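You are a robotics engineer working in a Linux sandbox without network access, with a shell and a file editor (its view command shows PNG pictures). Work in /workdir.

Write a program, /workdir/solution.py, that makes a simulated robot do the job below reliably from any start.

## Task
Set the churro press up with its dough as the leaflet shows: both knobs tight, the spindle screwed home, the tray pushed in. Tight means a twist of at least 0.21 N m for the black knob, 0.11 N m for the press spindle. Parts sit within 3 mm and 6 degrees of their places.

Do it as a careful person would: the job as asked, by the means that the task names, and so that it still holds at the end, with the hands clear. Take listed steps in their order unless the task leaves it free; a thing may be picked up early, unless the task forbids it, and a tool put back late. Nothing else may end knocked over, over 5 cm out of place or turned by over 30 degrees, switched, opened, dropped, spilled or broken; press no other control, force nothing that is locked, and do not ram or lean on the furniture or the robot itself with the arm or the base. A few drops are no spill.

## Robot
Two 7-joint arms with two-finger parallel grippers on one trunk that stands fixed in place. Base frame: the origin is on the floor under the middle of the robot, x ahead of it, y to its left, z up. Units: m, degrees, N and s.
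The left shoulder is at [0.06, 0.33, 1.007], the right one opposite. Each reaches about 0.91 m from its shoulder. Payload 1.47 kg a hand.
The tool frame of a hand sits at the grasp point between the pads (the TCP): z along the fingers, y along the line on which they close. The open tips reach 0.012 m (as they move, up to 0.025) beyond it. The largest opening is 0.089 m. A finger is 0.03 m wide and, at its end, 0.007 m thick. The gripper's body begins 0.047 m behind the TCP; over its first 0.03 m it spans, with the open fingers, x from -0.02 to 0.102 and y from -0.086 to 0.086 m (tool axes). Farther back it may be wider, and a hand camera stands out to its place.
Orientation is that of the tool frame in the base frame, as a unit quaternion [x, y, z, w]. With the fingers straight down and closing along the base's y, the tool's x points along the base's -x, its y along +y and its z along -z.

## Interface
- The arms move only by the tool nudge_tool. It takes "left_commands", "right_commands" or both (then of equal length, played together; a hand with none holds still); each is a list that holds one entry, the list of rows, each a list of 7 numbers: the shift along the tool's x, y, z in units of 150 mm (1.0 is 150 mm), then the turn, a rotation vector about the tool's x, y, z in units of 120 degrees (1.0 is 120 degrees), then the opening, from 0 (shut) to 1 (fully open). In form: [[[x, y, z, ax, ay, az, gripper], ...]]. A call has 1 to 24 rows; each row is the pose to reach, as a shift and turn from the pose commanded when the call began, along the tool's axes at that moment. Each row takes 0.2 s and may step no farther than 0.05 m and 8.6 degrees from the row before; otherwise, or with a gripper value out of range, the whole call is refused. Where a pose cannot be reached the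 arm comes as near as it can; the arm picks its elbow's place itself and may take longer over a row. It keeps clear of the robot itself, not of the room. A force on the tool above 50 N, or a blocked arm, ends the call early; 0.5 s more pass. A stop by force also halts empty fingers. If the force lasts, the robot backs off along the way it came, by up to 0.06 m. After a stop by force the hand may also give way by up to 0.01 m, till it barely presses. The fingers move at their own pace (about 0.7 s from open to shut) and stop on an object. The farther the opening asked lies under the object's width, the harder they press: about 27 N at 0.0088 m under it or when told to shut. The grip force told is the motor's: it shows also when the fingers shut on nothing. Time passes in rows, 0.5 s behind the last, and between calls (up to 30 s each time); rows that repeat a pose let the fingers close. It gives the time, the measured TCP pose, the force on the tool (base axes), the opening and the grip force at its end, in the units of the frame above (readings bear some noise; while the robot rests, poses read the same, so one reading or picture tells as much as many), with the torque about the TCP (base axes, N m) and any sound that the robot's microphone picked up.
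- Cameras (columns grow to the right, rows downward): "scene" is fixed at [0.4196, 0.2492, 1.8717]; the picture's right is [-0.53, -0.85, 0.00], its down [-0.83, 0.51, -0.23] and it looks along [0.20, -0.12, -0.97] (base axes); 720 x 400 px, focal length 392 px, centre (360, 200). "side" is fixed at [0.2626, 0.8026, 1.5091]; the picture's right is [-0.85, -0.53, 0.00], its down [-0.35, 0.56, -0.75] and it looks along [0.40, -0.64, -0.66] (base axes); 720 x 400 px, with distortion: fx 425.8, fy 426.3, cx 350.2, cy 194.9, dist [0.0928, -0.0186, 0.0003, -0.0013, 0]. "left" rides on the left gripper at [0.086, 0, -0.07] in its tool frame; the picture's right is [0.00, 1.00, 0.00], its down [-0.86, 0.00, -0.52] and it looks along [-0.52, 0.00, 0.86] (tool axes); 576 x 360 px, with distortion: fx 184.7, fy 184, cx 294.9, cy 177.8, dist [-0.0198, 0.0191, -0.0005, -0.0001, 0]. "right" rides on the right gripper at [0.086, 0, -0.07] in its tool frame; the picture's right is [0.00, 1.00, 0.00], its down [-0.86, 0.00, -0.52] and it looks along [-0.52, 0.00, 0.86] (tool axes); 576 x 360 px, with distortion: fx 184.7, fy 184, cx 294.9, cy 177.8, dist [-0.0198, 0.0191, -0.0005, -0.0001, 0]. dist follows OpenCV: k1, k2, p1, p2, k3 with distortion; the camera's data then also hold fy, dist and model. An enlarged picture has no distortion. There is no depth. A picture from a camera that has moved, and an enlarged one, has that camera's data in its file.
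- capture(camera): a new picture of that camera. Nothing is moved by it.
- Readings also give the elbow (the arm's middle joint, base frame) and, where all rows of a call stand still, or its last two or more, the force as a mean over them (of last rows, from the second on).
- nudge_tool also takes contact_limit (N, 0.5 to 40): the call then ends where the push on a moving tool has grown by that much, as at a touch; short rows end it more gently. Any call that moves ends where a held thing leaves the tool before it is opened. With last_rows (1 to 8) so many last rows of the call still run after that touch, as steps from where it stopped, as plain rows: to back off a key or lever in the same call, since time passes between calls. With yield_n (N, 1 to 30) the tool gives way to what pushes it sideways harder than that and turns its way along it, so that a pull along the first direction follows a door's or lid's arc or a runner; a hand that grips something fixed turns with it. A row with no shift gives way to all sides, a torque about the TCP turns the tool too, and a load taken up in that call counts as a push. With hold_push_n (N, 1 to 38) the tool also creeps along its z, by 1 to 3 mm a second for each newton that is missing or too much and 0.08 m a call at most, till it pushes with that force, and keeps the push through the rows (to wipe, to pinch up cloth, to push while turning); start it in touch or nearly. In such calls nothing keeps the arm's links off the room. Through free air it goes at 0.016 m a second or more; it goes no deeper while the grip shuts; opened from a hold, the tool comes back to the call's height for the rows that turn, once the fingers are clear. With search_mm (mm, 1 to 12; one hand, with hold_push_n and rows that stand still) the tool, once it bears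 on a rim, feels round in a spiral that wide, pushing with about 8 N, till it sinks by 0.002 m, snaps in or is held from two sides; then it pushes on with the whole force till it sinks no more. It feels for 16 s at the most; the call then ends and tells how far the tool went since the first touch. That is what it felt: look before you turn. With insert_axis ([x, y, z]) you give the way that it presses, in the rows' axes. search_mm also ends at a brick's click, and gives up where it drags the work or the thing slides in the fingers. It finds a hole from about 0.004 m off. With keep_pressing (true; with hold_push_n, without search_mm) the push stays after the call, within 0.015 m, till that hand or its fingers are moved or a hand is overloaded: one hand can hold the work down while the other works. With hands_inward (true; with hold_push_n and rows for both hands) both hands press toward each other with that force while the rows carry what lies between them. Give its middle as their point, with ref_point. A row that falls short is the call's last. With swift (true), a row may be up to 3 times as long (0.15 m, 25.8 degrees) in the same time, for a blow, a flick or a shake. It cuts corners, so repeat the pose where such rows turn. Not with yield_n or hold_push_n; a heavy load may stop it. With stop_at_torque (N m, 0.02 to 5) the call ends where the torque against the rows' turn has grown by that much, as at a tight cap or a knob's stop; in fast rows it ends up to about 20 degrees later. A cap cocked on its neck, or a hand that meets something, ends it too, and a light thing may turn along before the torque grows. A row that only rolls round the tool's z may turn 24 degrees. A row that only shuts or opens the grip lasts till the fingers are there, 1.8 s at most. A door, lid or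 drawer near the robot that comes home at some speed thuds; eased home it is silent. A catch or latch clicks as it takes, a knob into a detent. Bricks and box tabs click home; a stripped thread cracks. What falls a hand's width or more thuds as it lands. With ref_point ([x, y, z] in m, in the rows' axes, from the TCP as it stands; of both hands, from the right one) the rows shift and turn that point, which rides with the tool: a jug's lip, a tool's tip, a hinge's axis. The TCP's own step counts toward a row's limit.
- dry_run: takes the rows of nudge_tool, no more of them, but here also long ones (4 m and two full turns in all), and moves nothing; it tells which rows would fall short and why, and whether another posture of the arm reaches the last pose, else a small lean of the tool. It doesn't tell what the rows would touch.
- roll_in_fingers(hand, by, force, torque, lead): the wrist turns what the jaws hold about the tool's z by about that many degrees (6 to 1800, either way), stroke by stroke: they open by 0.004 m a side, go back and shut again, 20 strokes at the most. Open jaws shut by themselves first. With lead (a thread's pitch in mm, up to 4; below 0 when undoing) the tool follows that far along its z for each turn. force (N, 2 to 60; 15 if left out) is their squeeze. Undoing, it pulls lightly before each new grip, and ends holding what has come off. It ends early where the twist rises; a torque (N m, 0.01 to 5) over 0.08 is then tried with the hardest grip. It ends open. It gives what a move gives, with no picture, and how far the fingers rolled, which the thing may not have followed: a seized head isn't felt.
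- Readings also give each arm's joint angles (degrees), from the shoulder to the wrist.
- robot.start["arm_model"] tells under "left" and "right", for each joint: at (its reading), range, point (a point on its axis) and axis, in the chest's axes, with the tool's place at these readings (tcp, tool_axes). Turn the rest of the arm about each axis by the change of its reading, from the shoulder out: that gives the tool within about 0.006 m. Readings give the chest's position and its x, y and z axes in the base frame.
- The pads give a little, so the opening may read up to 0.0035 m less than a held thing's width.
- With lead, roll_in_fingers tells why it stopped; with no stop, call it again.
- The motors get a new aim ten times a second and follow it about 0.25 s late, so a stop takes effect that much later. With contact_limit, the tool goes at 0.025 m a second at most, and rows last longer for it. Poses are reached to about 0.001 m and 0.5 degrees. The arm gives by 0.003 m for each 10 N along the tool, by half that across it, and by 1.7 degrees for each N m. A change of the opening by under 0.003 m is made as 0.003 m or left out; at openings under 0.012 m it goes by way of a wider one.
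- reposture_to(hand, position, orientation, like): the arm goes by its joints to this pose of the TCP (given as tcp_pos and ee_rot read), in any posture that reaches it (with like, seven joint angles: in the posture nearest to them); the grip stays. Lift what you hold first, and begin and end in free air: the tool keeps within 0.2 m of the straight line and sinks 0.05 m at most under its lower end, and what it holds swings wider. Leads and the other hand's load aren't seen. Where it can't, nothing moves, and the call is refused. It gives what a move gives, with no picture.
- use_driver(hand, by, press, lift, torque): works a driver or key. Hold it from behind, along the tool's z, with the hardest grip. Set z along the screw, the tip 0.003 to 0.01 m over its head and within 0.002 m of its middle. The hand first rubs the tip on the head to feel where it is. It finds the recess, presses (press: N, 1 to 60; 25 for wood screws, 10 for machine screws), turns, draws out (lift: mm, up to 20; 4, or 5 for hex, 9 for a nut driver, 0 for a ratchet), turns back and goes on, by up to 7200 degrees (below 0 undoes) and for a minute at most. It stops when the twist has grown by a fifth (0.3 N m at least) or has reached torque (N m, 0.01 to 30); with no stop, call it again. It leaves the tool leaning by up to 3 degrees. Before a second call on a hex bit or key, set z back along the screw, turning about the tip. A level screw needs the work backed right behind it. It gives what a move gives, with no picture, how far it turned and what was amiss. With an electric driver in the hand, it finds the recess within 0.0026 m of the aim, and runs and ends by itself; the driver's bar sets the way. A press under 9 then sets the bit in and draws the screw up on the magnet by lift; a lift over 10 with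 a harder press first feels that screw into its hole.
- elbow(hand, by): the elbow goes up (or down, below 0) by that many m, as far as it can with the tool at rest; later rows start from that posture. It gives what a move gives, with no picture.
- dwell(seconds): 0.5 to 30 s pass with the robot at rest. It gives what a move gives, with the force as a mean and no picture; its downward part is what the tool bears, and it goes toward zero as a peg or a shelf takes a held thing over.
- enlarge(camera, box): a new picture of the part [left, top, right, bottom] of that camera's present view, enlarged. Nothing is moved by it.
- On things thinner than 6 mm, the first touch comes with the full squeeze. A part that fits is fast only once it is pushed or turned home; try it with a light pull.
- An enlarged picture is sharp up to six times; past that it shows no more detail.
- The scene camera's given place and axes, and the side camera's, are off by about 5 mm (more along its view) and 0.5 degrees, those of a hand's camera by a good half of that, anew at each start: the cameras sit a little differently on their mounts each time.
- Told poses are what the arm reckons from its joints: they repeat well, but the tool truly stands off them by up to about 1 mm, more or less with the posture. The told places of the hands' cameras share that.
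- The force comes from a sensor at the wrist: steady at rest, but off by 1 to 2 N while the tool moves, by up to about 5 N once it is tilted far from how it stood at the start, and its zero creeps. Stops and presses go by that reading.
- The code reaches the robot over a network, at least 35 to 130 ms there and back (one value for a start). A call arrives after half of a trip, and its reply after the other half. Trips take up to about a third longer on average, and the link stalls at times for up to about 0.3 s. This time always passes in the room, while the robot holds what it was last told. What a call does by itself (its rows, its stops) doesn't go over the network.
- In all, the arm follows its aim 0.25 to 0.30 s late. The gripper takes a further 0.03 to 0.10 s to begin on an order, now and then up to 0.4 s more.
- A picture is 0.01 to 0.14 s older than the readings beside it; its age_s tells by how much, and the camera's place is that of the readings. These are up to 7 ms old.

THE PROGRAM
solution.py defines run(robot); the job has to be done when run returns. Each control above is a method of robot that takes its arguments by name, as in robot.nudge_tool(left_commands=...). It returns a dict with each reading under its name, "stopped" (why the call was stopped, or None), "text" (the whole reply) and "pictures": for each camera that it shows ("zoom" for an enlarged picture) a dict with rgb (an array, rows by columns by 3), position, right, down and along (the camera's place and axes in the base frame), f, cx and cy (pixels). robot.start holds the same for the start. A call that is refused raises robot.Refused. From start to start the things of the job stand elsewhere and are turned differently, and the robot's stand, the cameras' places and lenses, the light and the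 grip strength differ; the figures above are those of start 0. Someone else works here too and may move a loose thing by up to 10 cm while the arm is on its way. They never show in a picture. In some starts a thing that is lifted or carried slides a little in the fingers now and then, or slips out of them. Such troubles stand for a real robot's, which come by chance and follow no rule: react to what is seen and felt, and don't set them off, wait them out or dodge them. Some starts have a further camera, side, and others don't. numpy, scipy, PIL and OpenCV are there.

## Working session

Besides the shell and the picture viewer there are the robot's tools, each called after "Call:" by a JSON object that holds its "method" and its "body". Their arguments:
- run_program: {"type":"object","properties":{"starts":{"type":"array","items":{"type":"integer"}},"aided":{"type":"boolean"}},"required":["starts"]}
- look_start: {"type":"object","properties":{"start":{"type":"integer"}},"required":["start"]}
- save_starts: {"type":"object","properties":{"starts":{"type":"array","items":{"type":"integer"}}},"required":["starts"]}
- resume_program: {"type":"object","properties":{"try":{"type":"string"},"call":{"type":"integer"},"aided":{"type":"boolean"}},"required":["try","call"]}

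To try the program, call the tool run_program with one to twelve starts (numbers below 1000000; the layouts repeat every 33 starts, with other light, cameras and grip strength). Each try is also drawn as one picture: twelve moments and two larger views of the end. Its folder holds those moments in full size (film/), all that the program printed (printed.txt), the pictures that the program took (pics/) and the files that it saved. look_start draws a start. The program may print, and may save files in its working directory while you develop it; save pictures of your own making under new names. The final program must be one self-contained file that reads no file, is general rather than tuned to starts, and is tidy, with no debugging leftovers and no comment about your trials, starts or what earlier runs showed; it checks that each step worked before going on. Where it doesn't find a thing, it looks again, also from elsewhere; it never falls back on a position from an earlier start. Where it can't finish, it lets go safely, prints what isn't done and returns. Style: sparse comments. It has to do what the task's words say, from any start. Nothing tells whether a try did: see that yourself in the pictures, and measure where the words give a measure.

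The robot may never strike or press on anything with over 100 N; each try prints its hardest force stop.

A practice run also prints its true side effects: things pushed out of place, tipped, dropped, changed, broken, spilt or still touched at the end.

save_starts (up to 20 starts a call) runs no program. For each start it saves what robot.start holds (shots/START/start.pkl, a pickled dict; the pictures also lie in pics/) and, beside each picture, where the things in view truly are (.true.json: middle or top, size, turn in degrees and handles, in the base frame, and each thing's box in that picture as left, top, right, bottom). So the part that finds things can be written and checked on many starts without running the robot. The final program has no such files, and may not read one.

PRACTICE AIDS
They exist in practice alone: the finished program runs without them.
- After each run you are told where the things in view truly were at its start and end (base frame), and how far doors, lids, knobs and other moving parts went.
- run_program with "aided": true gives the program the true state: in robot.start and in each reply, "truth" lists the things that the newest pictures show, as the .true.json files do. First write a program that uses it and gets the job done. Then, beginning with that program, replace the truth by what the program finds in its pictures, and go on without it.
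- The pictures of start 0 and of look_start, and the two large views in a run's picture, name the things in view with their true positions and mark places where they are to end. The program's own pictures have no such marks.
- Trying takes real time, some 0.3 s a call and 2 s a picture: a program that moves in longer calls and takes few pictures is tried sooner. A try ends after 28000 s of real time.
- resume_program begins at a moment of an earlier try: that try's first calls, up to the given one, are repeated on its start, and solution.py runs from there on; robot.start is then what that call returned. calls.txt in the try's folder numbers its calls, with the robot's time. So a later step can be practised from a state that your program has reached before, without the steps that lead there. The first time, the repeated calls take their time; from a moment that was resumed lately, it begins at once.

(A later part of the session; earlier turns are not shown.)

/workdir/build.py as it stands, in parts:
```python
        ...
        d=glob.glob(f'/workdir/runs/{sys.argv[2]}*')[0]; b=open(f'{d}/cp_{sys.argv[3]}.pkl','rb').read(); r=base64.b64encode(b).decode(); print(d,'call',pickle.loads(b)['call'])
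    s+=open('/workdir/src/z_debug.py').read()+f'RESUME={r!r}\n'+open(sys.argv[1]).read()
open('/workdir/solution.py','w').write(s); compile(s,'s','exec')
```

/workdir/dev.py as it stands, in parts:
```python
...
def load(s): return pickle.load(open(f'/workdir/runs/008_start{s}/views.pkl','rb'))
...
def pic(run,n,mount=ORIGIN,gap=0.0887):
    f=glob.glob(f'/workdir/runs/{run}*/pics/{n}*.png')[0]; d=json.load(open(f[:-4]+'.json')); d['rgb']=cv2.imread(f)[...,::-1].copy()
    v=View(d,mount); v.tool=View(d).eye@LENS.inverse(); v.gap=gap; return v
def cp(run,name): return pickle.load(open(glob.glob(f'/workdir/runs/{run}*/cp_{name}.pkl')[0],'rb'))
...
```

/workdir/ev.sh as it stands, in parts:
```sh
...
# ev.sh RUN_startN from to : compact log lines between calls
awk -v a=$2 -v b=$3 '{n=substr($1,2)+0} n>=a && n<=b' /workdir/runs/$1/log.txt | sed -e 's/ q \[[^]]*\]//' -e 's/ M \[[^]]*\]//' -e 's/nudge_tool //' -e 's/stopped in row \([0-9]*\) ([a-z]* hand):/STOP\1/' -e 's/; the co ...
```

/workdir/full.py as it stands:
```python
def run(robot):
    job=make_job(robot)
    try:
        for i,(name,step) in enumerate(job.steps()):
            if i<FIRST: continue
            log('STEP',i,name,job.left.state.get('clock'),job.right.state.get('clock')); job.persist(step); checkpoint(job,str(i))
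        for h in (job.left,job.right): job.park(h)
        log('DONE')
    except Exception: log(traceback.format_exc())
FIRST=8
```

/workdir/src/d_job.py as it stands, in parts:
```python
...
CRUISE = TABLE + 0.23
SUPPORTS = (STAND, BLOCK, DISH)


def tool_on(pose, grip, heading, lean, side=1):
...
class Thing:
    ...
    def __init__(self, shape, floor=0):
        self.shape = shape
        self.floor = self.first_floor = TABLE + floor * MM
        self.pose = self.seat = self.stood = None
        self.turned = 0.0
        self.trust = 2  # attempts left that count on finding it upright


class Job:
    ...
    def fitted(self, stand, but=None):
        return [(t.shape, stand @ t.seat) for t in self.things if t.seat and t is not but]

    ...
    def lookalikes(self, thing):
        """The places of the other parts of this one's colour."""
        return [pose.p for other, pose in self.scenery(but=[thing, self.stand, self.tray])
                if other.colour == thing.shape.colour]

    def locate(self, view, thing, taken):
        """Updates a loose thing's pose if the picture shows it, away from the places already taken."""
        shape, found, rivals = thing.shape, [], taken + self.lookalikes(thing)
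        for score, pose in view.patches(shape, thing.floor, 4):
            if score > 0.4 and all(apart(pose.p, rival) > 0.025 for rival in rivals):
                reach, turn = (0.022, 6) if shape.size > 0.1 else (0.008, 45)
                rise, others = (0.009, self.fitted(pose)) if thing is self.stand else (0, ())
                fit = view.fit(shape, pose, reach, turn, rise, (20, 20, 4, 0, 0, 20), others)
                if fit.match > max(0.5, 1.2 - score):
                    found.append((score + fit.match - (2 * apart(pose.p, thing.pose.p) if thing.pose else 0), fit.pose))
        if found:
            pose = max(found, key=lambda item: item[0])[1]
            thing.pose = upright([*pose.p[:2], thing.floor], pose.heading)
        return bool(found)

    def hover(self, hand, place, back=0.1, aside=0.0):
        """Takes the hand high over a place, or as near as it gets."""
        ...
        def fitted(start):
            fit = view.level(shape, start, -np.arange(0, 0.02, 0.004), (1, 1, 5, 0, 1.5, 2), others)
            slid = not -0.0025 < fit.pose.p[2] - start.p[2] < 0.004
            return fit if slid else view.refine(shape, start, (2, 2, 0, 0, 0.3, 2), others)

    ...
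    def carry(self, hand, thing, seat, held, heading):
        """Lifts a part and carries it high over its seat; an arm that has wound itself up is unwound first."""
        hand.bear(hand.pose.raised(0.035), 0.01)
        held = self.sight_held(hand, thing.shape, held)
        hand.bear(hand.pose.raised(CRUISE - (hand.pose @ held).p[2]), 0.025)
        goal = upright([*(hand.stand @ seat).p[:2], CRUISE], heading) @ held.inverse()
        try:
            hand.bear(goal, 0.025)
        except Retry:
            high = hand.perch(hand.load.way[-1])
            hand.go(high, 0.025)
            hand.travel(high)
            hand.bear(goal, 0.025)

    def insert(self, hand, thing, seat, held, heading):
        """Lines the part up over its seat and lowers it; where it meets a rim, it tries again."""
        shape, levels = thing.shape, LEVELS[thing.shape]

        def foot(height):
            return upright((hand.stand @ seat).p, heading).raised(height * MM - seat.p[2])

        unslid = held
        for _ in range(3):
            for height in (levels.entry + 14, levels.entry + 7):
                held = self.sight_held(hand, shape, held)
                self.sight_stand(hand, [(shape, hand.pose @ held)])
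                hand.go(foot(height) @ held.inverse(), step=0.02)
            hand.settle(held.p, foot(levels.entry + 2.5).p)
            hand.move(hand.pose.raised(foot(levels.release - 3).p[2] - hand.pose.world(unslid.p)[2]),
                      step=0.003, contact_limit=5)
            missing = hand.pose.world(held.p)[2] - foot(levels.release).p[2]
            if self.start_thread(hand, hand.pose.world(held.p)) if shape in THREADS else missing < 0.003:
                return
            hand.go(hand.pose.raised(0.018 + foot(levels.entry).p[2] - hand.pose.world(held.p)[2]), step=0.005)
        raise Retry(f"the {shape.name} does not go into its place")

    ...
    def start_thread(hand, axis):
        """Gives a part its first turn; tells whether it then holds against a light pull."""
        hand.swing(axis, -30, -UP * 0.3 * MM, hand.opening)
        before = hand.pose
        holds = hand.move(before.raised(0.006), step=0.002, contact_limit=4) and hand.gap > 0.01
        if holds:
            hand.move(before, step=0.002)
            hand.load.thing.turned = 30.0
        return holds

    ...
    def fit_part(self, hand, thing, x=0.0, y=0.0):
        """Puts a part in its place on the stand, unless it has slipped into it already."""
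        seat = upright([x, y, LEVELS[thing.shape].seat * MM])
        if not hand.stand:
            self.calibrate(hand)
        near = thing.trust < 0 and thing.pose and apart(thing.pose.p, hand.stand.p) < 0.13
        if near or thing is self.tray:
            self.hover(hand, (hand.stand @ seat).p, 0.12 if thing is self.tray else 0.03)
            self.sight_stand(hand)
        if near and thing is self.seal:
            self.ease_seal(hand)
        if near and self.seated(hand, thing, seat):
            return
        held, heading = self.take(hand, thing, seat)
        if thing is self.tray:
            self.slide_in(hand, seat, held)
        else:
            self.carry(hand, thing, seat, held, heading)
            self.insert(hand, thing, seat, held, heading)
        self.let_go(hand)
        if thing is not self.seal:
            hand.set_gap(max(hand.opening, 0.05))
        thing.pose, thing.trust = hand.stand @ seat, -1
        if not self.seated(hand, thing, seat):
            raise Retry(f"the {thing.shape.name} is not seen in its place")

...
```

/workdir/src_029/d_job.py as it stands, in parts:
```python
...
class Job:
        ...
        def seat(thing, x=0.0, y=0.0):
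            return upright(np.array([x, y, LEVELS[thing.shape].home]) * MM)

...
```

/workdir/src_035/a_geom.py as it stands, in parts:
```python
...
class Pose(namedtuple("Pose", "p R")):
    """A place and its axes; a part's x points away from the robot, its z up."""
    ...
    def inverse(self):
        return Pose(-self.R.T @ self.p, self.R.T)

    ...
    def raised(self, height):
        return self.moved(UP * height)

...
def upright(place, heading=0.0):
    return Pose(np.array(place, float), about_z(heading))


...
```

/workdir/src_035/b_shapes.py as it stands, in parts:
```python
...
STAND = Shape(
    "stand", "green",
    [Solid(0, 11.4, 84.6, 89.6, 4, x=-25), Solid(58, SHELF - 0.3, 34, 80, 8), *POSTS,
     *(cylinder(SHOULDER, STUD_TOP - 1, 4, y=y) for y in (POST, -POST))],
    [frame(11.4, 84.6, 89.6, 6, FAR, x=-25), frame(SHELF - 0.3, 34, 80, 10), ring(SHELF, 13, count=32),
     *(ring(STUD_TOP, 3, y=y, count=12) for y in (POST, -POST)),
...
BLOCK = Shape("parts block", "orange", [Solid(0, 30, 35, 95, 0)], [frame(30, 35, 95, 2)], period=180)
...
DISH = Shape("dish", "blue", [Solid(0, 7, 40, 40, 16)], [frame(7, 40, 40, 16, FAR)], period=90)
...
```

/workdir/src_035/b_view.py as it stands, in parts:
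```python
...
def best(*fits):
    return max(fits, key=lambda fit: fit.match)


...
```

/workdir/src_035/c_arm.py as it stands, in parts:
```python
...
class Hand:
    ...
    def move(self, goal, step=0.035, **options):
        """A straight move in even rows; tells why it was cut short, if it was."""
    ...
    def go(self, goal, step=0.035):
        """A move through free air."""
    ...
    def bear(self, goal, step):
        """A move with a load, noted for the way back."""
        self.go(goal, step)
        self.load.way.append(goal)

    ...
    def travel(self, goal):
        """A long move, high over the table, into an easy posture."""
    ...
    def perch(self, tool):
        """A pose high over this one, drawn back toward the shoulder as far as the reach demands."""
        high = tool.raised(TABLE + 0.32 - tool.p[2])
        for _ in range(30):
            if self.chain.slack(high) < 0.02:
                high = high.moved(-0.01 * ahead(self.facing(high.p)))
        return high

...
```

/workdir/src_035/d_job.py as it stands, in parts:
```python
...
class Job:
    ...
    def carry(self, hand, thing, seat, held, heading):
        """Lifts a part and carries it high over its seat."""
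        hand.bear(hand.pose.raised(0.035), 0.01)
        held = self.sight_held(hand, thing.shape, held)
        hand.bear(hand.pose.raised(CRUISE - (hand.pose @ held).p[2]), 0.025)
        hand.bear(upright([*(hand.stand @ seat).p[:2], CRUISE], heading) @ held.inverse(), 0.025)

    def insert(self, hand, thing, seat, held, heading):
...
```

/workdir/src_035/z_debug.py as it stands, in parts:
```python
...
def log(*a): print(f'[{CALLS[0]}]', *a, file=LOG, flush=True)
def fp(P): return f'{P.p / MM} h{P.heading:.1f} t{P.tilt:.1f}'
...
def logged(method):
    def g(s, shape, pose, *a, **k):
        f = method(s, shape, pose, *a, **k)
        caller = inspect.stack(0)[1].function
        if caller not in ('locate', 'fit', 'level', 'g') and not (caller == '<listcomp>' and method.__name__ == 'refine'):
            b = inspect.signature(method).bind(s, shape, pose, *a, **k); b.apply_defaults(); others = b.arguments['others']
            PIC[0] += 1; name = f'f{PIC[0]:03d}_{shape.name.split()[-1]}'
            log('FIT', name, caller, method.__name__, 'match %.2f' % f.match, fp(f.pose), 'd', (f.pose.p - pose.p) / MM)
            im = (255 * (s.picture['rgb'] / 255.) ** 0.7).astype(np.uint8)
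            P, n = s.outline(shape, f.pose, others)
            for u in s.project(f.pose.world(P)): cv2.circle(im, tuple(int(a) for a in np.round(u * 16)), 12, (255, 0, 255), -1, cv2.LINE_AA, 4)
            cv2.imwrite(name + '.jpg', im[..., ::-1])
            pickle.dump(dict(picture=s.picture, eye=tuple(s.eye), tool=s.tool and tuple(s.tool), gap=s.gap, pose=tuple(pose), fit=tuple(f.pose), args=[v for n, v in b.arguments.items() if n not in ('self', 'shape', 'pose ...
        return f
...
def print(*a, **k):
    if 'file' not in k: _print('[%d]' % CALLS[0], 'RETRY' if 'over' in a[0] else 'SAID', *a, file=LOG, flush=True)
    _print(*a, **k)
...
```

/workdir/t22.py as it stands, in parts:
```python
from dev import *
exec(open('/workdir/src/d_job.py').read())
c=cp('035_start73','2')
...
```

```bash
cd /workdir; python3 - <<'E'
p='src/d_job.py'; s=open(p).read()
def rep(a,b):
    global s
    assert s.count(a)==1,(s.count(a),a); s=s.replace(a,b)
rep("""        shape, found, rivals = thing.shape, [], taken + self.lookalikes(thing)
""","""        shape, found, rivals = thing.shape, [], taken + self.lookalikes(thing)
        sweeps = [(0.022, 6, 0) if shape.size > 0.1 else (0.008, 45, 0)] + [(0.012, 3, 0.009)] * (shape is STAND)
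""")
rep("""                reach, turn = (0.022, 6) if shape.size > 0.1 else (0.008, 45)
                rise, others = (0.009, self.fitted(pose)) if thing is self.stand else (0, ())
                fit = view.fit(shape, pose, reach, turn, rise, (20, 20, 4, 0, 0, 20), others)
""","""                others = self.fitted(pose) if shape is STAND else ()
                fit = best(*(view.fit(shape, pose, *spans, (20, 20, 4, 0, 0, 20), others) for spans in sweeps))
""")
rep('''        """Lifts a part and carries it high over its seat; an arm that has wound itself up is unwound first."""
''','''        """Lifts a part and carries it high over its seat."""
''')
rep("""        goal = upright([*(hand.stand @ seat).p[:2], CRUISE], heading) @ held.inverse()
        try:
            hand.bear(goal, 0.025)
        except Retry:
            high = hand.perch(hand.load.way[-1])
            hand.go(high, 0.025)
            hand.travel(high)
            hand.bear(goal, 0.025)
""","""        hand.bear(upright([*(hand.stand @ seat).p[:2], CRUISE], heading) @ held.inverse(), 0.025)
""")
rep("""    def insert(self, hand, thing, seat, held, heading):""","""    def insert(self, hand, thing, seat, unslid, heading):""")
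rep("""        unslid = held
        for _ in range(3):
""","""        for _ in range(3):
            held = unslid
""")
rep("""        holds = hand.move(before.raised(0.006), step=0.002, contact_limit=4) and hand.gap > 0.01
""","""        holds = hand.move(before.raised(0.014), step=0.002, contact_limit=4) and hand.gap > 0.01
""")
rep("""        if near or thing is self.tray:
            self.hover(hand, (hand.stand @ seat).p, 0.12 if thing is self.tray else 0.03)
""","""        if thing.trust < TRUST or thing is self.tray:
            self.hover(hand, (hand.stand @ seat).p, 0.03 if near and thing is not self.tray else 0.12)
""")
rep("""        self.trust = 2  # attempts left that count on finding it upright
""","""        self.trust = TRUST
""")
rep("""SUPPORTS = (STAND, BLOCK, DISH)
""","""SUPPORTS = (STAND, BLOCK, DISH)
TRUST = 2  # attempts that count on finding a part upright
""")
open(p,'w').write(s)
p='src/z_debug.py'; s=open(p).read()
rep("if caller not in ('locate', 'fit', 'level', 'g') and","if caller not in ('locate', 'fit', 'level', 'g') and inspect.stack(0)[2].function != 'locate' and")
open(p,'w').write(s)
E
python3 t22.py 154 1 >/dev/null; python3 - <<'E'
from dev import *
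exec(open('/workdir/src/d_job.py').read())
c=cp('035_start73','2')
class R: start={**c['hands'][0][3], **c['hands'][1][3], **c['start']}
P=lambda p: None if p is None else Pose(*p)
for n in ('154','157','159','161','164','166','168','173'):
    job=Job(R)
    for t,(p,s) in zip(job.things,c['things']): t.pose,t.seat=P(p),P(s)
    print(n,job.locate(pic('035_start73',n),job.stand,[]),fp(job.stand.pose))
E
sed -i 's/^FIRST=.*/FIRST=0/' full.py; python3 build.py full.py
```

```text
154 True [730.66 125.03 740.  ] h-8.6 t0.0
157 False [731.27 127.37 739.91] h-8.2 t0.0
159 True [728.53 120.44 740.  ] h-9.0 t0.0
161 True [730.36 124.71 740.  ] h-8.6 t0.0
164 False [731.27 127.37 739.91] h-8.2 t0.0
166 True [730.98 124.64 740.  ] h-8.7 t0.0
168 False [731.27 127.37 739.91] h-8.2 t0.0
173 True [730.62 125.6  740.  ] h-8.4 t0.0
```

Call:
{"method": "run_program", "body": {"starts": [41,78,79,80,81,82,83,84,85,86,87,88], "aided": false}}

```text
start 41: the program ran to its end; ended at 2644 s after 1959 calls; force stops 0; side effects: none; picture: runs/039_start41/film.png
truly, at the start (base frame, m): press stand middle [0.68, 0.145, 0.84], turned -86.0 degrees; star die middle [0.71, 0.479, 0.771], turned -80.0 degrees; barrel seal middle [0.621, 0.495, 0.742], turned -89.0 degrees; press barrel middle [0.602, 0.317, 0.79], turned -102.0 degrees; chilled dough middle [0.602, -0.303, 0.773], turned -99.0 degrees; press piston middle [0.615, 0.398, 0.755], turned -95.0 degrees; press yoke middle [0.717, -0.233, 0.753], turned -74.0 degrees; catch tray middle [0.63, -0.051, 0.75], turned -81.0 degrees; black knob middle [0.547, -0.203, 0.751], turned -79.0 degrees; black knob middle [0.612, -0.139, 0.751], turned -106.0 degrees; press spindle middle [0.728, 0.381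, 0.796], turned -80.0 degrees; dough dish middle [0.602, -0.303, 0.743], turned -99.0 degrees
truly, at the end (base frame, m): press stand middle [0.683, 0.142, 0.84], turned -88.0 degrees; star die middle [0.708, 0.142, 0.811], turned -87.0 degrees; barrel seal middle [0.708, 0.142, 0.817], turned -106.0 degrees; press barrel middle [0.708, 0.142, 0.87], turned -100.0 degrees; chilled dough middle [0.709, 0.142, 0.857], turned -63.0 degrees; press piston middle [0.708, 0.141, 0.901], turned -119.0 degrees; press yoke middle [0.708, 0.142, 0.933], turned -88.0 degrees; catch tray middle [0.679, 0.142, 0.764], turned -88.0 degrees; black knob middle [0.71, 0.081, 0.942], turned -59.0 degrees; black knob middle [0.706, 0.205, 0.942], turned 180.0 degrees; press spindle middle [0.709, 0.142, 0.97], turned -69.0 degrees; dough dish middle [0.602, -0.303, 0.743], turned -99.0 degrees; parts block middle [0.717, 0.428, 0.755], turned -79.0 degrees
Starting this step over: the knob does not follow the fingers.
Starting this step over: the knob does not follow the fingers.
Starting this step over: the knob does not follow the fingers.
Starting this step over: the knob does not follow the fingers.

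start 78: the program ran to its end; ended at 1280 s after 835 calls; force stops 0; side effects: none; picture: runs/039_start78/film.png
truly, at the start (base frame, m): press stand middle [0.741, 0.089, 0.84], turned -82.0 degrees; star die middle [0.681, 0.397, 0.771], turned -94.0 degrees; barrel seal middle [0.669, 0.525, 0.742], turned -122.0 degrees; press barrel middle [0.565, 0.286, 0.79], turned -99.0 degrees; chilled dough middle [0.612, -0.333, 0.773], turned -106.0 degrees; press piston middle [0.544, 0.423, 0.755], turned -86.0 degrees; press yoke middle [0.768, -0.263, 0.753], turned -56.0 degrees; catch tray middle [0.717, -0.086, 0.75], turned -90.0 degrees; black knob middle [0.621, -0.238, 0.751], turned -123.0 degrees; black knob middle [0.553, -0.106, 0.751], turned -72.0 degrees; press spindle middle [0.674, 0.298, 0.796], turned -94.0 degrees; dough dish middle [0.612, -0.333, 0.743], turned -106.0 degrees; parts block middle [0.677, 0.347, 0.755], turned -94.0 degrees
truly, at the end (base frame, m): press stand middle [0.741, 0.089, 0.84], turned -82.0 degrees; star die middle [0.766, 0.093, 0.811], turned -87.0 degrees; barrel seal middle [0.766, 0.093, 0.817], turned -129.0 degrees; press barrel middle [0.766, 0.094, 0.87], turned -87.0 degrees; chilled dough middle [0.766, 0.092, 0.857], turned -65.0 degrees; press piston middle [0.766, 0.093, 0.901], turned -118.0 degrees; press yoke middle [0.766, 0.093, 0.933], turned -82.0 degrees; catch tray middle [0.737, 0.088, 0.764], turned -82.0 degrees; black knob middle [0.757, 0.154, 0.942], turned -120.0 degrees; black knob middle [0.774, 0.031, 0.942], turned -72.0 degrees; press spindle middle [0.766, 0.093, 0.97], turned -115.0 degrees; dough dish middle [0.612, -0.333, 0.743], turned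 -106.0 degrees; parts block middle [0.677, 0.347, 0.755], turned -94.0 degrees
Starting this step over: the piston is not where it was.

start 79: the program ran to its end; ended at 1417 s after 946 calls; force stops 0; side effects: none; picture: runs/039_start79/film.png
truly, at the start (base frame, m): press stand middle [0.638, 0.104, 0.84], turned -91.0 degrees; star die middle [0.777, 0.473, 0.771], turned -122.0 degrees; barrel seal middle [0.591, 0.496, 0.742], turned -59.0 degrees; press barrel middle [0.573, 0.297, 0.79], turned -120.0 degrees; chilled dough middle [0.582, -0.302, 0.773], turned -82.0 degrees; press piston middle [0.611, 0.405, 0.755], turned -105.0 degrees; press yoke middle [0.779, -0.137, 0.753], turned -81.0 degrees; catch tray middle [0.611, -0.073, 0.75], turned -94.0 degrees; black knob middle [0.544, -0.208, 0.751], turned -87.0 degrees; black knob middle [0.635, -0.194, 0.751], turned -65.0 degrees; press spindle middle [0.725, 0.388, 0.796], turned -122.0 degrees; dough dish middle [0.582, -0.302, 0.743], turned -82.0 degrees
truly, at the end (base frame, m): press stand middle [0.638, 0.104, 0.84], turned -92.0 degrees; star die middle [0.664, 0.103, 0.811], turned -93.0 degrees; barrel seal middle [0.663, 0.103, 0.817], turned -88.0 degrees; press barrel middle [0.663, 0.104, 0.87], turned -117.0 degrees; chilled dough middle [0.664, 0.104, 0.857], turned -52.0 degrees; press piston middle [0.664, 0.105, 0.901], turned -138.0 degrees; press yoke middle [0.662, 0.104, 0.933], turned -92.0 degrees; catch tray middle [0.604, -0.073, 0.75], turned -93.0 degrees; black knob middle [0.662, 0.041, 0.942], turned -59.0 degrees; black knob middle [0.665, 0.165, 0.942], turned -65.0 degrees; press spindle middle [0.663, 0.104, 0.97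], turned -119.0 degrees; dough dish middle [0.582, -0.302, 0.743], turned -82.0 degrees; parts block middle [0.751, 0.431, 0.755], turned -122.0 degrees
Starting this step over: the tray has left the fingers.
Starting this step over: the right hand did not get there (None).
Starting this step over: the right hand did not get there (None).
Starting this step over: the right hand did not get there (None).
Starting this step over: the right hand did not get there (None).
Starting this step over: the right hand did not get there (None).
Starting this step over: the right hand did not get there (None).

start 80: the program ran to its end; ended at 1264 s after 815 calls; force stops 0; side effects: none; picture: runs/039_start80/film.png
truly, at the start (base frame, m): press stand middle [0.732, 0.11, 0.84], turned -104.0 degrees; star die middle [0.759, 0.455, 0.771], turned -114.0 degrees; barrel seal middle [0.605, 0.5, 0.742], turned -89.0 degrees; press barrel middle [0.572, 0.193, 0.79], turned -64.0 degrees; chilled dough middle [0.627, -0.283, 0.773], turned -62.0 degrees; press piston middle [0.587, 0.344, 0.755], turned -97.0 degrees; press yoke middle [0.776, -0.271, 0.753], turned -111.0 degrees; catch tray middle [0.605, -0.095, 0.75], turned -97.0 degrees; black knob middle [0.582, -0.182, 0.751], turned -77.0 degrees; black knob middle [0.644, -0.182, 0.751], turned -83.0 degrees; press spindle middle [0.718, 0.364, 0.796], turned -114.0 degrees; parts block middle [0.739, 0.409, 0.755], turned -114.0 degrees
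truly, at the end (base frame, m): press stand middle [0.731, 0.11, 0.84], turned -104.0 degrees; star die middle [0.755, 0.104, 0.811], turned -104.0 degrees; barrel seal middle [0.755, 0.103, 0.817], turned -125.0 degrees; press barrel middle [0.755, 0.104, 0.87], turned -64.0 degrees; chilled dough middle [0.756, 0.103, 0.857], turned -35.0 degrees; press piston middle [0.755, 0.104, 0.901], turned -120.0 degrees; press yoke middle [0.754, 0.104, 0.933], turned -104.0 degrees; catch tray middle [0.728, 0.112, 0.764], turned -104.0 degrees; black knob middle [0.74, 0.043, 0.942], turned -125.0 degrees; black knob middle [0.771, 0.164, 0.942], turned -63.0 degrees; press spindle middle [0.755, 0.104, 0.97], turned -117.0 degrees; dough dish middle [0.627, -0.283, 0.743], turned -62.0 degrees; parts block middle [0.738, 0.409, 0.755], turned -114.0 degrees

start 81: the program ran to its end; ended at 1332 s after 827 calls; force stops 0; side effects: none; picture: runs/039_start81/film.png
truly, at the start (base frame, m): press stand middle [0.705, 0.133, 0.84], turned -97.0 degrees; star die middle [0.716, 0.485, 0.771], turned -97.0 degrees; barrel seal middle [0.609, 0.51, 0.742], turned -99.0 degrees; press barrel middle [0.593, 0.297, 0.79], turned -84.0 degrees; chilled dough middle [0.59, -0.3, 0.773], turned -98.0 degrees; press piston middle [0.589, 0.418, 0.755], turned -69.0 degrees; press yoke middle [0.712, -0.22, 0.753], turned -84.0 degrees; catch tray middle [0.65, -0.039, 0.75], turned -86.0 degrees; black knob middle [0.579, -0.21, 0.751], turned -116.0 degrees; black knob middle [0.559, -0.135, 0.751], turned -55.0 degrees; press spindle middle [0.703, 0.386, 0.796], turned -97.0 degrees; dough dish middle [0.59, -0.3, 0.743], turned -98.0 degrees
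truly, at the end (base frame, m): press stand middle [0.705, 0.133, 0.84], turned -97.0 degrees; star die middle [0.73, 0.13, 0.811], turned -99.0 degrees; barrel seal middle [0.73, 0.13, 0.817], turned -136.0 degrees; press barrel middle [0.731, 0.13, 0.87], turned -86.0 degrees; chilled dough middle [0.732, 0.13, 0.857], turned -65.0 degrees; press piston middle [0.731, 0.129, 0.901], turned -96.0 degrees; press yoke middle [0.73, 0.13, 0.933], turned -97.0 degrees; catch tray middle [0.701, 0.135, 0.764], turned -97.0 degrees; black knob middle [0.738, 0.192, 0.942], turned -179.0 degrees; black knob middle [0.723, 0.069, 0.942], turned -60.0 degrees; press spindle middle [0.73, 0.13, 0.97], turned -115.0 degrees; dough dish middle [0.59, -0.3, 0.743], turned -98.0 degrees; parts block middle [0.709, 0.435, 0.755], turned -97.0 degrees

start 82: the program ran to its end; ended at 1303 s after 816 calls; force stops 0; side effects: none; picture: runs/039_start82/film.png
truly, at the start (base frame, m): press stand middle [0.677, 0.07, 0.84], turned -90.0 degrees; star die middle [0.693, 0.437, 0.771], turned -58.0 degrees; barrel seal middle [0.585, 0.477, 0.742], turned -90.0 degrees; press barrel middle [0.695, 0.234, 0.79], turned -78.0 degrees; chilled dough middle [0.644, -0.271, 0.773], turned -86.0 degrees; press piston middle [0.583, 0.401, 0.755], turned -119.0 degrees; press yoke middle [0.8, -0.168, 0.753], turned -102.0 degrees; catch tray middle [0.614, -0.107, 0.75], turned -89.0 degrees; black knob middle [0.547, -0.208, 0.751], turned -98.0 degrees; black knob middle [0.681, -0.189, 0.751], turned -111.0 degrees; press spindle middle [0.745, 0.352, 0.796], turned -58.0 degrees
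truly, at the end (base frame, m): press stand middle [0.676, 0.07, 0.84], turned -90.0 degrees; star die middle [0.702, 0.069, 0.811], turned -68.0 degrees; barrel seal middle [0.702, 0.069, 0.817], turned -45.0 degrees; press barrel middle [0.702, 0.069, 0.87], turned -67.0 degrees; chilled dough middle [0.704, 0.069, 0.857], turned -69.0 degrees; press piston middle [0.701, 0.069, 0.901], turned -146.0 degrees; press yoke middle [0.701, 0.071, 0.933], turned -90.0 degrees; catch tray middle [0.672, 0.07, 0.764], turned -90.0 degrees; black knob middle [0.701, 0.132, 0.942], turned -66.0 degrees; black knob middle [0.701, 0.008, 0.942], turned 174.0 degrees; press spindle middle [0.701, 0.07, 0.97], turned -70.0 degrees; dough dish middle [0.644, -0.271, 0.743], turned -86.0 degrees; parts block middle [0.719, 0.395, 0.755], turned -58.0 degrees

start 83: the program ran to its end; ended at 1275 s after 833 calls; force stops 0; side effects: none; picture: runs/039_start83/film.png
truly, at the start (base frame, m): press stand middle [0.66, 0.147, 0.84], turned -90.0 degrees; star die middle [0.716, 0.416, 0.771], turned -89.0 degrees; barrel seal middle [0.686, 0.52, 0.742], turned -80.0 degrees; press barrel middle [0.558, 0.314, 0.79], turned -60.0 degrees; chilled dough middle [0.619, -0.282, 0.773], turned -121.0 degrees; press piston middle [0.581, 0.436, 0.755], turned -102.0 degrees; press yoke middle [0.768, -0.239, 0.753], turned -62.0 degrees; catch tray middle [0.677, -0.01, 0.75], turned -97.0 degrees; black knob middle [0.616, -0.111, 0.751], turned -107.0 degrees; black knob middle [0.552, -0.147, 0.751], turned -90.0 degrees; press spindle middle [0.718, 0.316, 0.796], turned -89.0 degrees
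truly, at the end (base frame, m): press stand middle [0.66, 0.146, 0.84], turned -90.0 degrees; star die middle [0.685, 0.147, 0.811], turned -94.0 degrees; barrel seal middle [0.685, 0.146, 0.817], turned -43.0 degrees; press barrel middle [0.685, 0.147, 0.87], turned -60.0 degrees; chilled dough middle [0.686, 0.147, 0.857], turned -88.0 degrees; press piston middle [0.686, 0.147, 0.901], turned -127.0 degrees; press yoke middle [0.685, 0.147, 0.933], turned -90.0 degrees; catch tray middle [0.656, 0.146, 0.764], turned -90.0 degrees; black knob middle [0.685, 0.208, 0.942], turned -121.0 degrees; black knob middle [0.685, 0.084, 0.942], turned -56.0 degrees; press spindle middle [0.685, 0.147, 0.97], turned -67.0 degrees; dough dish middle [0.619, -0.282, 0.743], turned -121.0 degrees; parts block middle [0.717, 0.366, 0.755], turned -89.0 degrees
Starting this step over: the barrel is not where it was.

start 84: the program ran to its end; ended at 1276 s after 827 calls; force stops 0; side effects: none; picture: runs/039_start84/film.png
truly, at the start (base frame, m): press stand middle [0.698, 0.092, 0.84], turned -103.0 degrees; star die middle [0.759, 0.43, 0.771], turned -121.0 degrees; barrel seal middle [0.615, 0.556, 0.742], turned -75.0 degrees; press barrel middle [0.576, 0.33, 0.79], turned -79.0 degrees; chilled dough middle [0.659, -0.344, 0.773], turned -125.0 degrees; press piston middle [0.578, 0.426, 0.755], turned -94.0 degrees; press yoke middle [0.806, -0.161, 0.753], turned -94.0 degrees; catch tray middle [0.661, -0.087, 0.75], turned -87.0 degrees; black knob middle [0.544, -0.227, 0.751], turned -119.0 degrees; black knob middle [0.681, -0.233, 0.751], turned -69.0 degrees; press spindle middle [0.707, 0.345, 0.796], turned -121.0 degrees
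truly, at the end (base frame, m): press stand middle [0.698, 0.093, 0.84], turned -104.0 degrees; star die middle [0.723, 0.087, 0.811], turned -105.0 degrees; barrel seal middle [0.723, 0.087, 0.817], turned -121.0 degrees; press barrel middle [0.723, 0.087, 0.87], turned -93.0 degrees; chilled dough middle [0.724, 0.088, 0.857], turned -93.0 degrees; press piston middle [0.723, 0.087, 0.901], turned -120.0 degrees; press yoke middle [0.723, 0.087, 0.933], turned -104.0 degrees; catch tray middle [0.694, 0.094, 0.764], turned -104.0 degrees; black knob middle [0.737, 0.147, 0.942], turned -114.0 degrees; black knob middle [0.708, 0.026, 0.942], turned -64.0 degrees; press spindle middle [0.723, 0.087, 0.97], turned -117.0 degrees; dough dish middle [0.659, -0.344, 0.743], turned -125.0 degrees; parts block middle [0.732, 0.387, 0.755], turned -121.0 degrees
Starting this step over: the right hand did not get there (stopped in row 5 (right hand): the held thing left the tool; the commanded pose is now the measured one).

start 85: the program ran to its end; ended at 1325 s after 843 calls; force stops 0; side effects: none; picture: runs/039_start85/film.png
truly, at the start (base frame, m): press stand middle [0.709, 0.08, 0.84], turned -91.0 degrees; star die middle [0.716, 0.399, 0.771], turned -79.0 degrees; barrel seal middle [0.68, 0.532, 0.742], turned -112.0 degrees; press barrel middle [0.593, 0.287, 0.79], turned -97.0 degrees; chilled dough middle [0.668, -0.306, 0.773], turned -94.0 degrees; press piston middle [0.582, 0.401, 0.755], turned -85.0 degrees; press yoke middle [0.823, -0.202, 0.753], turned -89.0 degrees; catch tray middle [0.636, -0.103, 0.75], turned -86.0 degrees; black knob middle [0.563, -0.202, 0.751], turned -90.0 degrees; black knob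 middle [0.74, -0.201, 0.751], turned -66.0 degrees; press spindle middle [0.735, 0.301, 0.796], turned -79.0 degrees
truly, at the end (base frame, m): press stand middle [0.708, 0.079, 0.84], turned -91.0 degrees; star die middle [0.734, 0.079, 0.811], turned -81.0 degrees; barrel seal middle [0.733, 0.078, 0.817], turned -131.0 degrees; press barrel middle [0.733, 0.079, 0.87], turned -82.0 degrees; chilled dough middle [0.732, 0.078, 0.857], turned -70.0 degrees; press piston middle [0.734, 0.08, 0.901], turned -127.0 degrees; press yoke middle [0.733, 0.079, 0.933], turned -92.0 degrees; catch tray middle [0.704, 0.08, 0.764], turned -92.0 degrees; black knob middle [0.734, 0.141, 0.942], turned -64.0 degrees; black knob middle [0.732, 0.017, 0.942], turned -61.0 degrees; press spindle middle [0.733, 0.079, 0.97], turned -73.0 degrees; dough dish middle [0.668, -0.306, 0.743], turned -94.0 degrees; parts block middle [0.725, 0.35, 0.755], turned -79.0 degrees
Starting this step over: the barrel is not where it was.
Starting this step over: the left hand did not get there (stopped in row 5 (left hand): the held thing left the tool; the commanded pose is now the measured one).

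start 86: the program ran to its end; ended at 1218 s after 807 calls; force stops 0; side effects: none; picture: runs/039_start86/film.png
truly, at the start (base frame, m): press stand middle [0.646, 0.13, 0.84], turned -91.0 degrees; star die middle [0.718, 0.392, 0.771], turned -93.0 degrees; barrel seal middle [0.632, 0.564, 0.742], turned -65.0 degrees; press barrel middle [0.568, 0.301, 0.79], turned -84.0 degrees; chilled dough middle [0.584, -0.296, 0.773], turned -107.0 degrees; press piston middle [0.572, 0.405, 0.755], turned -66.0 degrees; press yoke middle [0.78, -0.173, 0.753], turned -98.0 degrees; catch tray middle [0.619, -0.08, 0.75], turned -118.0 degrees; black knob middle [0.551, -0.186, 0.751], turned -70.0 degrees; black knob middle [0.703, -0.2, 0.751], turned -100.0 degrees; press spindle middle [0.712, 0.292, 0.796], turned -93.0 degrees; dough dish middle [0.584, -0.296, 0.743], turned -107.0 degrees
truly, at the end (base frame, m): press stand middle [0.646, 0.13, 0.84], turned -91.0 degrees; star die middle [0.671, 0.129, 0.811], turned -95.0 degrees; barrel seal middle [0.671, 0.128, 0.817], turned -90.0 degrees; press barrel middle [0.671, 0.129, 0.87], turned -80.0 degrees; chilled dough middle [0.672, 0.13, 0.857], turned -73.0 degrees; press piston middle [0.671, 0.13, 0.901], turned -95.0 degrees; press yoke middle [0.671, 0.13, 0.933], turned -91.0 degrees; catch tray middle [0.642, 0.131, 0.764], turned -91.0 degrees; black knob middle [0.672, 0.191, 0.942], turned -58.0 degrees; black knob middle [0.67, 0.067, 0.942], turned -68.0 degrees; press spindle middle [0.671, 0.129, 0.97], turned -115.0 degrees; dough dish middle [0.584, -0.296, 0.743], turned -107.0 degrees; parts block middle [0.715, 0.342, 0.755], turned -93.0 degrees

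start 87: the program ran to its end; ended at 1426 s after 919 calls; force stops 0; side effects: none; picture: runs/039_start87/film.png
truly, at the start (base frame, m): press stand middle [0.649, 0.11, 0.84], turned -69.0 degrees; star die middle [0.739, 0.488, 0.771], turned -104.0 degrees; barrel seal middle [0.561, 0.465, 0.742], turned -80.0 degrees; press barrel middle [0.609, 0.268, 0.79], turned -85.0 degrees; chilled dough middle [0.598, -0.329, 0.773], turned -118.0 degrees; press piston middle [0.621, 0.395, 0.755], turned -87.0 degrees; press yoke middle [0.835, -0.233, 0.753], turned -75.0 degrees; catch tray middle [0.626, -0.085, 0.75], turned -107.0 degrees; black knob middle [0.537, -0.186, 0.751], turned -76.0 degrees; black knob middle [0.721, -0.232, 0.751], turned -75.0 degrees; press spindle middle [0.714, 0.391, 0.796], turned -104.0 degrees
truly, at the end (base frame, m): press stand middle [0.649, 0.11, 0.84], turned -69.0 degrees; star die middle [0.673, 0.118, 0.811], turned -74.0 degrees; barrel seal middle [0.673, 0.118, 0.817], turned -80.0 degrees; press barrel middle [0.673, 0.119, 0.87], turned -84.0 degrees; chilled dough middle [0.673, 0.12, 0.857], turned -88.0 degrees; press piston middle [0.673, 0.119, 0.901], turned -113.0 degrees; press yoke middle [0.673, 0.118, 0.933], turned -69.0 degrees; catch tray middle [0.645, 0.11, 0.764], turned -69.0 degrees; black knob middle [0.651, 0.177, 0.942], turned -62.0 degrees; black knob middle [0.695, 0.061, 0.942], turned -69.0 degrees; press spindle middle [0.673, 0.118, 0.97], turned -117.0 degrees; dough dish middle [0.599, -0.329, 0.743], turned -118.0 degrees; parts block middle [0.727, 0.441, 0.755], turned -104.0 degrees
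Starting this step over: the left hand did not get there (stopped in row 4 (left hand): the held thing left the tool; the commanded pose is now the measured one).
Starting this step over: the left hand did not get there (stopped in row 5 (left hand): the held thing left the tool; the commanded pose is now the measured one).

start 88: the program ran to its end; ended at 1372 s after 898 calls; force stops 0; side effects: none; picture: runs/039_start88/film.png
truly, at the start (base frame, m): press stand middle [0.634, 0.106, 0.84], turned -68.0 degrees; star die middle [0.747, 0.449, 0.771], turned -111.0 degrees; barrel seal middle [0.609, 0.562, 0.742], turned -81.0 degrees; press barrel middle [0.562, 0.318, 0.79], turned -115.0 degrees; chilled dough middle [0.661, -0.317, 0.773], turned -67.0 degrees; press piston middle [0.59, 0.436, 0.755], turned -109.0 degrees; press yoke middle [0.805, -0.274, 0.753], turned -109.0 degrees; catch tray middle [0.73, -0.11, 0.75], turned -87.0 degrees; black knob middle [0.582, -0.135, 0.751], turned -80.0 degrees; black knob middle [0.603, -0.06, 0.751], turned -58.0 degrees; press spindle middle [0.71, 0.356, 0.796], turned -111.0 degrees
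truly, at the end (base frame, m): press stand middle [0.691, 0.128, 0.84], turned -68.0 degrees; star die middle [0.714, 0.137, 0.811], turned -75.0 degrees; barrel seal middle [0.714, 0.137, 0.817], turned -89.0 degrees; press barrel middle [0.714, 0.138, 0.87], turned -98.0 degrees; chilled dough middle [0.714, 0.138, 0.857], turned -29.0 degrees; press piston middle [0.714, 0.137, 0.901], turned -143.0 degrees; press yoke middle [0.714, 0.137, 0.933], turned -68.0 degrees; catch tray middle [0.636, 0.106, 0.764], turned -69.0 degrees; black knob middle [0.691, 0.195, 0.942], turned -52.0 degrees; black knob middle [0.737, 0.08, 0.942], turned -62.0 degrees; press spindle middle [0.715, 0.137, 0.97], turned -116.0 degrees; dough dish middle [0.661, -0.317, 0.743], turned -67.0 degrees; parts block middle [0.728, 0.403, 0.755], turned -111.0 degrees
Starting this step over: the left hand did not get there (stopped in row 5 (left hand): the held thing left the tool; the commanded pose is now the measured one).
Starting this step over: the stand is not where it was.
Starting this step over: the stand is not to be seen.
Starting this step over: the stand is not to be seen.
Starting this step over: the stand is not to be seen.
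Starting this step over: the stand is not to be seen.
Starting this step over: the stand is not to be seen.
Starting this step over: the stand is not to be seen.
```

```bash
cd /workdir; cat > lq.sh <<'E'
#!/bin/bash
# lq.sh RUN_startN from to [width]: log lines with joints
awk -v a=$2 -v b=$3 '{n=substr($1,2)+0} n>=a && n<=b' /workdir/runs/$1/log.txt | sed -e 's/ M \[[^]]*\]//' -e 's/nudge_tool //' -e 's/  */ /g' -e 's/stopped in row \([0-9]*\) ([a-z]* hand):/STOP\1/' -e "s/{'contact_limit': \([0-9.]*\)}/cl\1/" | cut -c1-${4:-125}
E
chmod +x lq.sh; for s in 41 79 88; do echo == $s; grep -E "RETRY|STEP (9|1.)" runs/039_start$s/log.txt | cut -c1-100; done
```

```text
== 41
[57] STEP 1 fit the seal 77.7 3.3
[300] STEP 9 tighten the left knob 278.0 383.4
[638] RETRY Starting this step over: the knob does not follow the fingers.
[859] RETRY Starting this step over: the knob does not follow the fingers.
[1085] RETRY Starting this step over: the knob does not follow the fingers.
[1396] RETRY Starting this step over: the knob does not follow the fingers.
[1586] STEP 10 tighten the right knob 2015.1 387.1
[1765] STEP 11 put the spindle in 2344.5 387.1
[1797] STEP 12 screw the spindle home 2378.5 387.1
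[1926] STEP 13 push the tray in 2598.7 387.1
== 79
[43] STEP 1 fit the seal 63.1 3.2
[283] STEP 9 tighten the left knob 241.7 348.6
[524] STEP 10 tighten the right knob 723.8 351.6
[708] STEP 11 put the spindle in 1030.4 351.6
[739] STEP 12 screw the spindle home 1063.3 351.6
[845] STEP 13 push the tray in 1248.3 351.6
[859] RETRY Starting this step over: the tray has left the fingers.
[876] RETRY Starting this step over: the right hand did not get there (None).
[890] RETRY Starting this step over: the right hand did not get there (None).
[904] RETRY Starting this step over: the right hand did not get there (None).
[918] RETRY Starting this step over: the right hand did not get there (None).
[932] RETRY Starting this step over: the right hand did not get there (None).
[946] RETRY Starting this step over: the right hand did not get there (None).
== 88
[25] RETRY Starting this step over: the left hand did not get there (stopped in row 5 (left hand): t
[65] STEP 1 fit the seal 97.5 3.8
[295] STEP 9 tighten the left knob 268.1 381.3
[483] STEP 10 tighten the right knob 722.1 383.9
[670] STEP 11 put the spindle in 1040.2 383.9
[702] STEP 12 screw the spindle home 1075.6 383.9
[808] STEP 13 push the tray in 1262.7 383.9
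[847] RETRY Starting this step over: the stand is not where it was.
[858] RETRY Starting this step over: the stand is not to be seen.
[866] RETRY Starting this step over: the stand is not to be seen.
[874] RETRY Starting this step over: the stand is not to be seen.
[882] RETRY Starting this step over: the stand is not to be seen.
[890] RETRY Starting this step over: the stand is not to be seen.
[898] RETRY Starting this step over: the stand is not to be seen.
```

```bash
cd /workdir; ./lq.sh 039_start88 808 866 | grep -v "FIT.*level"
```

```text
[808] l [ 564.6 147.1 1085.7] F [ 0.9 -0.4 0.2] gap 55.3 0.0 q [ 8 -10 11 120 4 40 -2] 
[808] CHECKPOINT 12
[808] STEP 13 push the tray in 1262.7 383.9
[809] reposture_to l [ 469.5 502.1 1059.6] F [ 0.6 -0.5 0.2] gap 55.3 0.0 q [ -8 -25 -17 133 5 48 -27] 
[810] reposture_to r [ 532.4 30.5 1090. ] F [ 0.7 0.7 -1.3] gap 50.0 0.1 q [ 18 -2 20 113 1 34 0] 
[811] FIT f162_stand sight_stand refine match 0.74 [655.71 114.96 739.7 ] h22.1 t0.0 d [-0.55 1.75 -0.22]
[812] reposture_to r [ 630.4 -142.7 1089.7] F [ 0.7 0.9 -1. ] gap 50.0 0.1 q [ 8 -1 10 112 0 34 0] 
[814] r [ 630. -141.2 1089.9] F [ 0.6 0.7 -0.8] gap 23.9 0.1 q [ 8 -1 10 112 0 34 0] 
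[815] r [ 653.8 -113.1 1000.1] F [ 0.7 0.8 -0.8] gap 23.9 0.0 q [ 0 28 14 80 25 70 -89] 
[816] r [ 654.3 -113.2 808. ] F [ 0.7 0.6 -0.8] gap 23.9 0.1 q [ 0 41 14 92 28 48 -102] 
[817] FIT f163_tray sight_loose fit match 0.88 [ 728.84 -110.3 740.11] h3.3 t0.0 d [ 1.41 -0.6 0.2 ]
[818] r [ 654.7 -113. 794.5] F [ 0.8 0.7 -0.8] gap 23.9 0.2 q [ 1 42 14 91 28 47 -102] 
[819] r [ 655.4 -113.7 772.7] F [ 0.7 0.9 -0.9] gap 23.9 0.1 q [ 0 45 14 91 28 45 -103] cl5 
[820] FIT f164_tray sight_loose fit match 0.93 [ 729.05 -110.47 740.11] h3.3 t0.0 d [ 0.21 -0.17 0.19]
[821] r [ 655.3 -113.8 772.9] F [ 0.8 0.8 -0.6] gap 2.9 25.3 q [ 1 45 14 91 28 45 -103] 
[822] r [ 655.3 -114.5 813. ] F [ 0.6 0.8 -1.7] gap 3.2 25.9 q [ 0 40 15 91 28 48 -101] 
[824] r [ 562. -176.8 818.9] F [ 0.6 0.7 -1.8] gap 3.2 25.3 q [ -9 28 17 108 25 55 -121] 
[825] r [472. 41.1 819.2] F [ 1. 1. -1.7] gap 3.2 24.3 q [ 11 27 25 115 30 38 -103] 
[827] r [474.2 41.7 819.8] F [ 0.7 1. -1.7] gap 3.2 25.0 q [ 11 27 25 114 30 39 -102] 
[828] r [487.8 46.8 819.4] F [-0.8 0. -1.5] gap 2.9 25.7 q [ 11 30 24 110 28 40 -101] cl4 STOP5 the force on the tool changed
[829] FIT f168_tray fitted refine match 0.61 [554.47 74.07 766.7 ] h22.3 t0.3 d [-0.11 -0.04 0. ]
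[829] FIT f170_tray fitted refine match 0.61 [554.47 74.06 766.7 ] h22.3 t0.3 d [-0.11 0.45 0. ]
[831] r [529.8 68.1 810.2] F [-19.8 -7.4 -0.7] gap 4.0 25.2 q [ 14 39 22 96 23 46 -97] 
[832] r [544.5 69.8 816.5] F [-18. -5.9 -1.2] gap 3.2 25.0 q [ 14 40 21 93 23 47 -97] 
[833] r [544.4 69.7 816.7] F [-16.5 -3.6 -0.8] gap 3.2 24.8 q [ 14 40 22 93 23 47 -97] 
[834] r [544.3 69.6 816.7] F [-14.1 -2.3 -0.8] gap 3.2 25.2 q [ 14 40 22 94 23 46 -97] 
[835] r [544.9 67.5 815.8] F [-12.1 -3.3 -0.5] gap 3.2 24.8 q [ 14 40 22 94 23 46 -98] 
[836] r [544.8 67.5 815.7] F [-9.6 -3.4 -0.5] gap 3.2 25.0 q [ 14 40 22 94 23 46 -98] 
[837] r [544.6 67.6 815.3] F [-7.3 -3.3 -0.5] gap 3.2 25.0 q [ 14 40 22 95 23 45 -98] 
[838] r [544. 69.2 814.6] F [-5.1 -2.8 -0.7] gap 3.2 25.2 q [ 14 40 22 95 23 44 -97] 
[839] r [543.6 69.8 815.1] F [-3.8 -1.4 -0.8] gap 3.2 25.5 q [ 14 40 22 95 23 44 -97] 
[840] r [543.5 69.5 814.7] F [ 0.5 0.4 -1.6] gap 3.2 25.3 q [ 14 39 22 95 23 44 -97] 
[840] SETTLE [ 1.66 -0.05 0.56]
[841] r [543.9 69.5 801.4] F [ 0.7 1. -1.9] gap 3.2 25.2 q [ 14 41 22 95 23 42 -98] cl3 
[842] r [546.3 70.4 801.7] F [ 0.8 0.8 -1.8] gap 3.2 25.5 q [ 14 41 22 95 22 43 -98] 
[843] r [567.8 79.4 801.9] F [ 0.6 0.8 -1.8] gap 3.2 25.5 q [ 15 45 21 88 21 46 -96] cl3.5 
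[844] r [568.4 79.6 802.4] F [ 0.9 1. -0.9] gap 14.1 0.1 q [ 15 45 21 87 21 46 -96] 
[845] r [568. 79.4 841.9] F [ 0.8 1. -1. ] gap 14.1 0.1 q [ 14 42 22 87 20 50 -94] 
[846] r [567.9 79.4 841.9] F [ 0.8 1. -0.8] gap 50.0 0.1 q [ 14 42 22 87 20 50 -94] 
[847] FIT f171_stand sight_stand refine match 0.19 [655.3 114.25 739.94] h21.3 t0.0 d [-0.41 -0.71 0.02]
[847] FIT f172_stand sight_stand fit match 0.33 [652.1 107.33 739.96] h22.0 t0.0 d [-3.61 -7.62 0.04]
[847] RETRY Starting this step over: the stand is not where it was.
[848] r [ 568.1 79.1 1060.5] F [ 0.7 0.8 -0.8] gap 50.0 0.0 q [ 14 33 23 65 17 77 -81] 
[849] reposture_to r [ 582.4 26.4 1089.4] F [ 0.7 1. -1.1] gap 50.0 0.1 q [ 20 6 15 105 -3 35 2] 
[851] reposture_to r [ 583.9 -179. 1089.6] F [ 0.6 0.8 -1. ] gap 50.0 0.1 q [ 10 -11 5 123 2 33 -2] 
[853] reposture_to r [ 533.6 -49.7 1089.7] F [ 0.6 1. -1.4] gap 50.0 0.0 q [ 18 -10 12 122 4 33 -3] 
[855] reposture_to r [ 628.7 77.7 1090. ] F [ 0.8 1.1 -0.9] gap 50.0 0.0 q [23 20 16 87 -8 40 5] 
[857] reposture_to r [ 600.1 -303.3 1090.1] F [ 0.7 1.1 -1. ] gap 50.0 0.1 q [ 3 -12 0 124 0 33 0] 
[858] RETRY Starting this step over: the stand is not to be seen.
[859] reposture_to r [ 629.1 76.6 1090.5] F [ 0.9 1. -1. ] gap 50.0 0.0 q [21 20 17 87 -9 40 5] 
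[861] reposture_to r [ 583.6 -180. 1089.6] F [ 0.9 0.9 -1.2] gap 50.0 0.1 q [ 8 -11 8 123 3 33 -2] 
[863] reposture_to r [ 533.8 -50.6 1089.8] F [ 0.5 1.7 -1.3] gap 50.0 0.1 q [ 15 -10 15 122 5 33 -4] 
[865] reposture_to r [ 600.5 -303.1 1089.5] F [ 0.5 1.3 -1.3] gap 50.0 0.1 q [ 1 -12 2 124 0 33 0] 
[866] RETRY Starting this step over: the stand is not to be seen.
```

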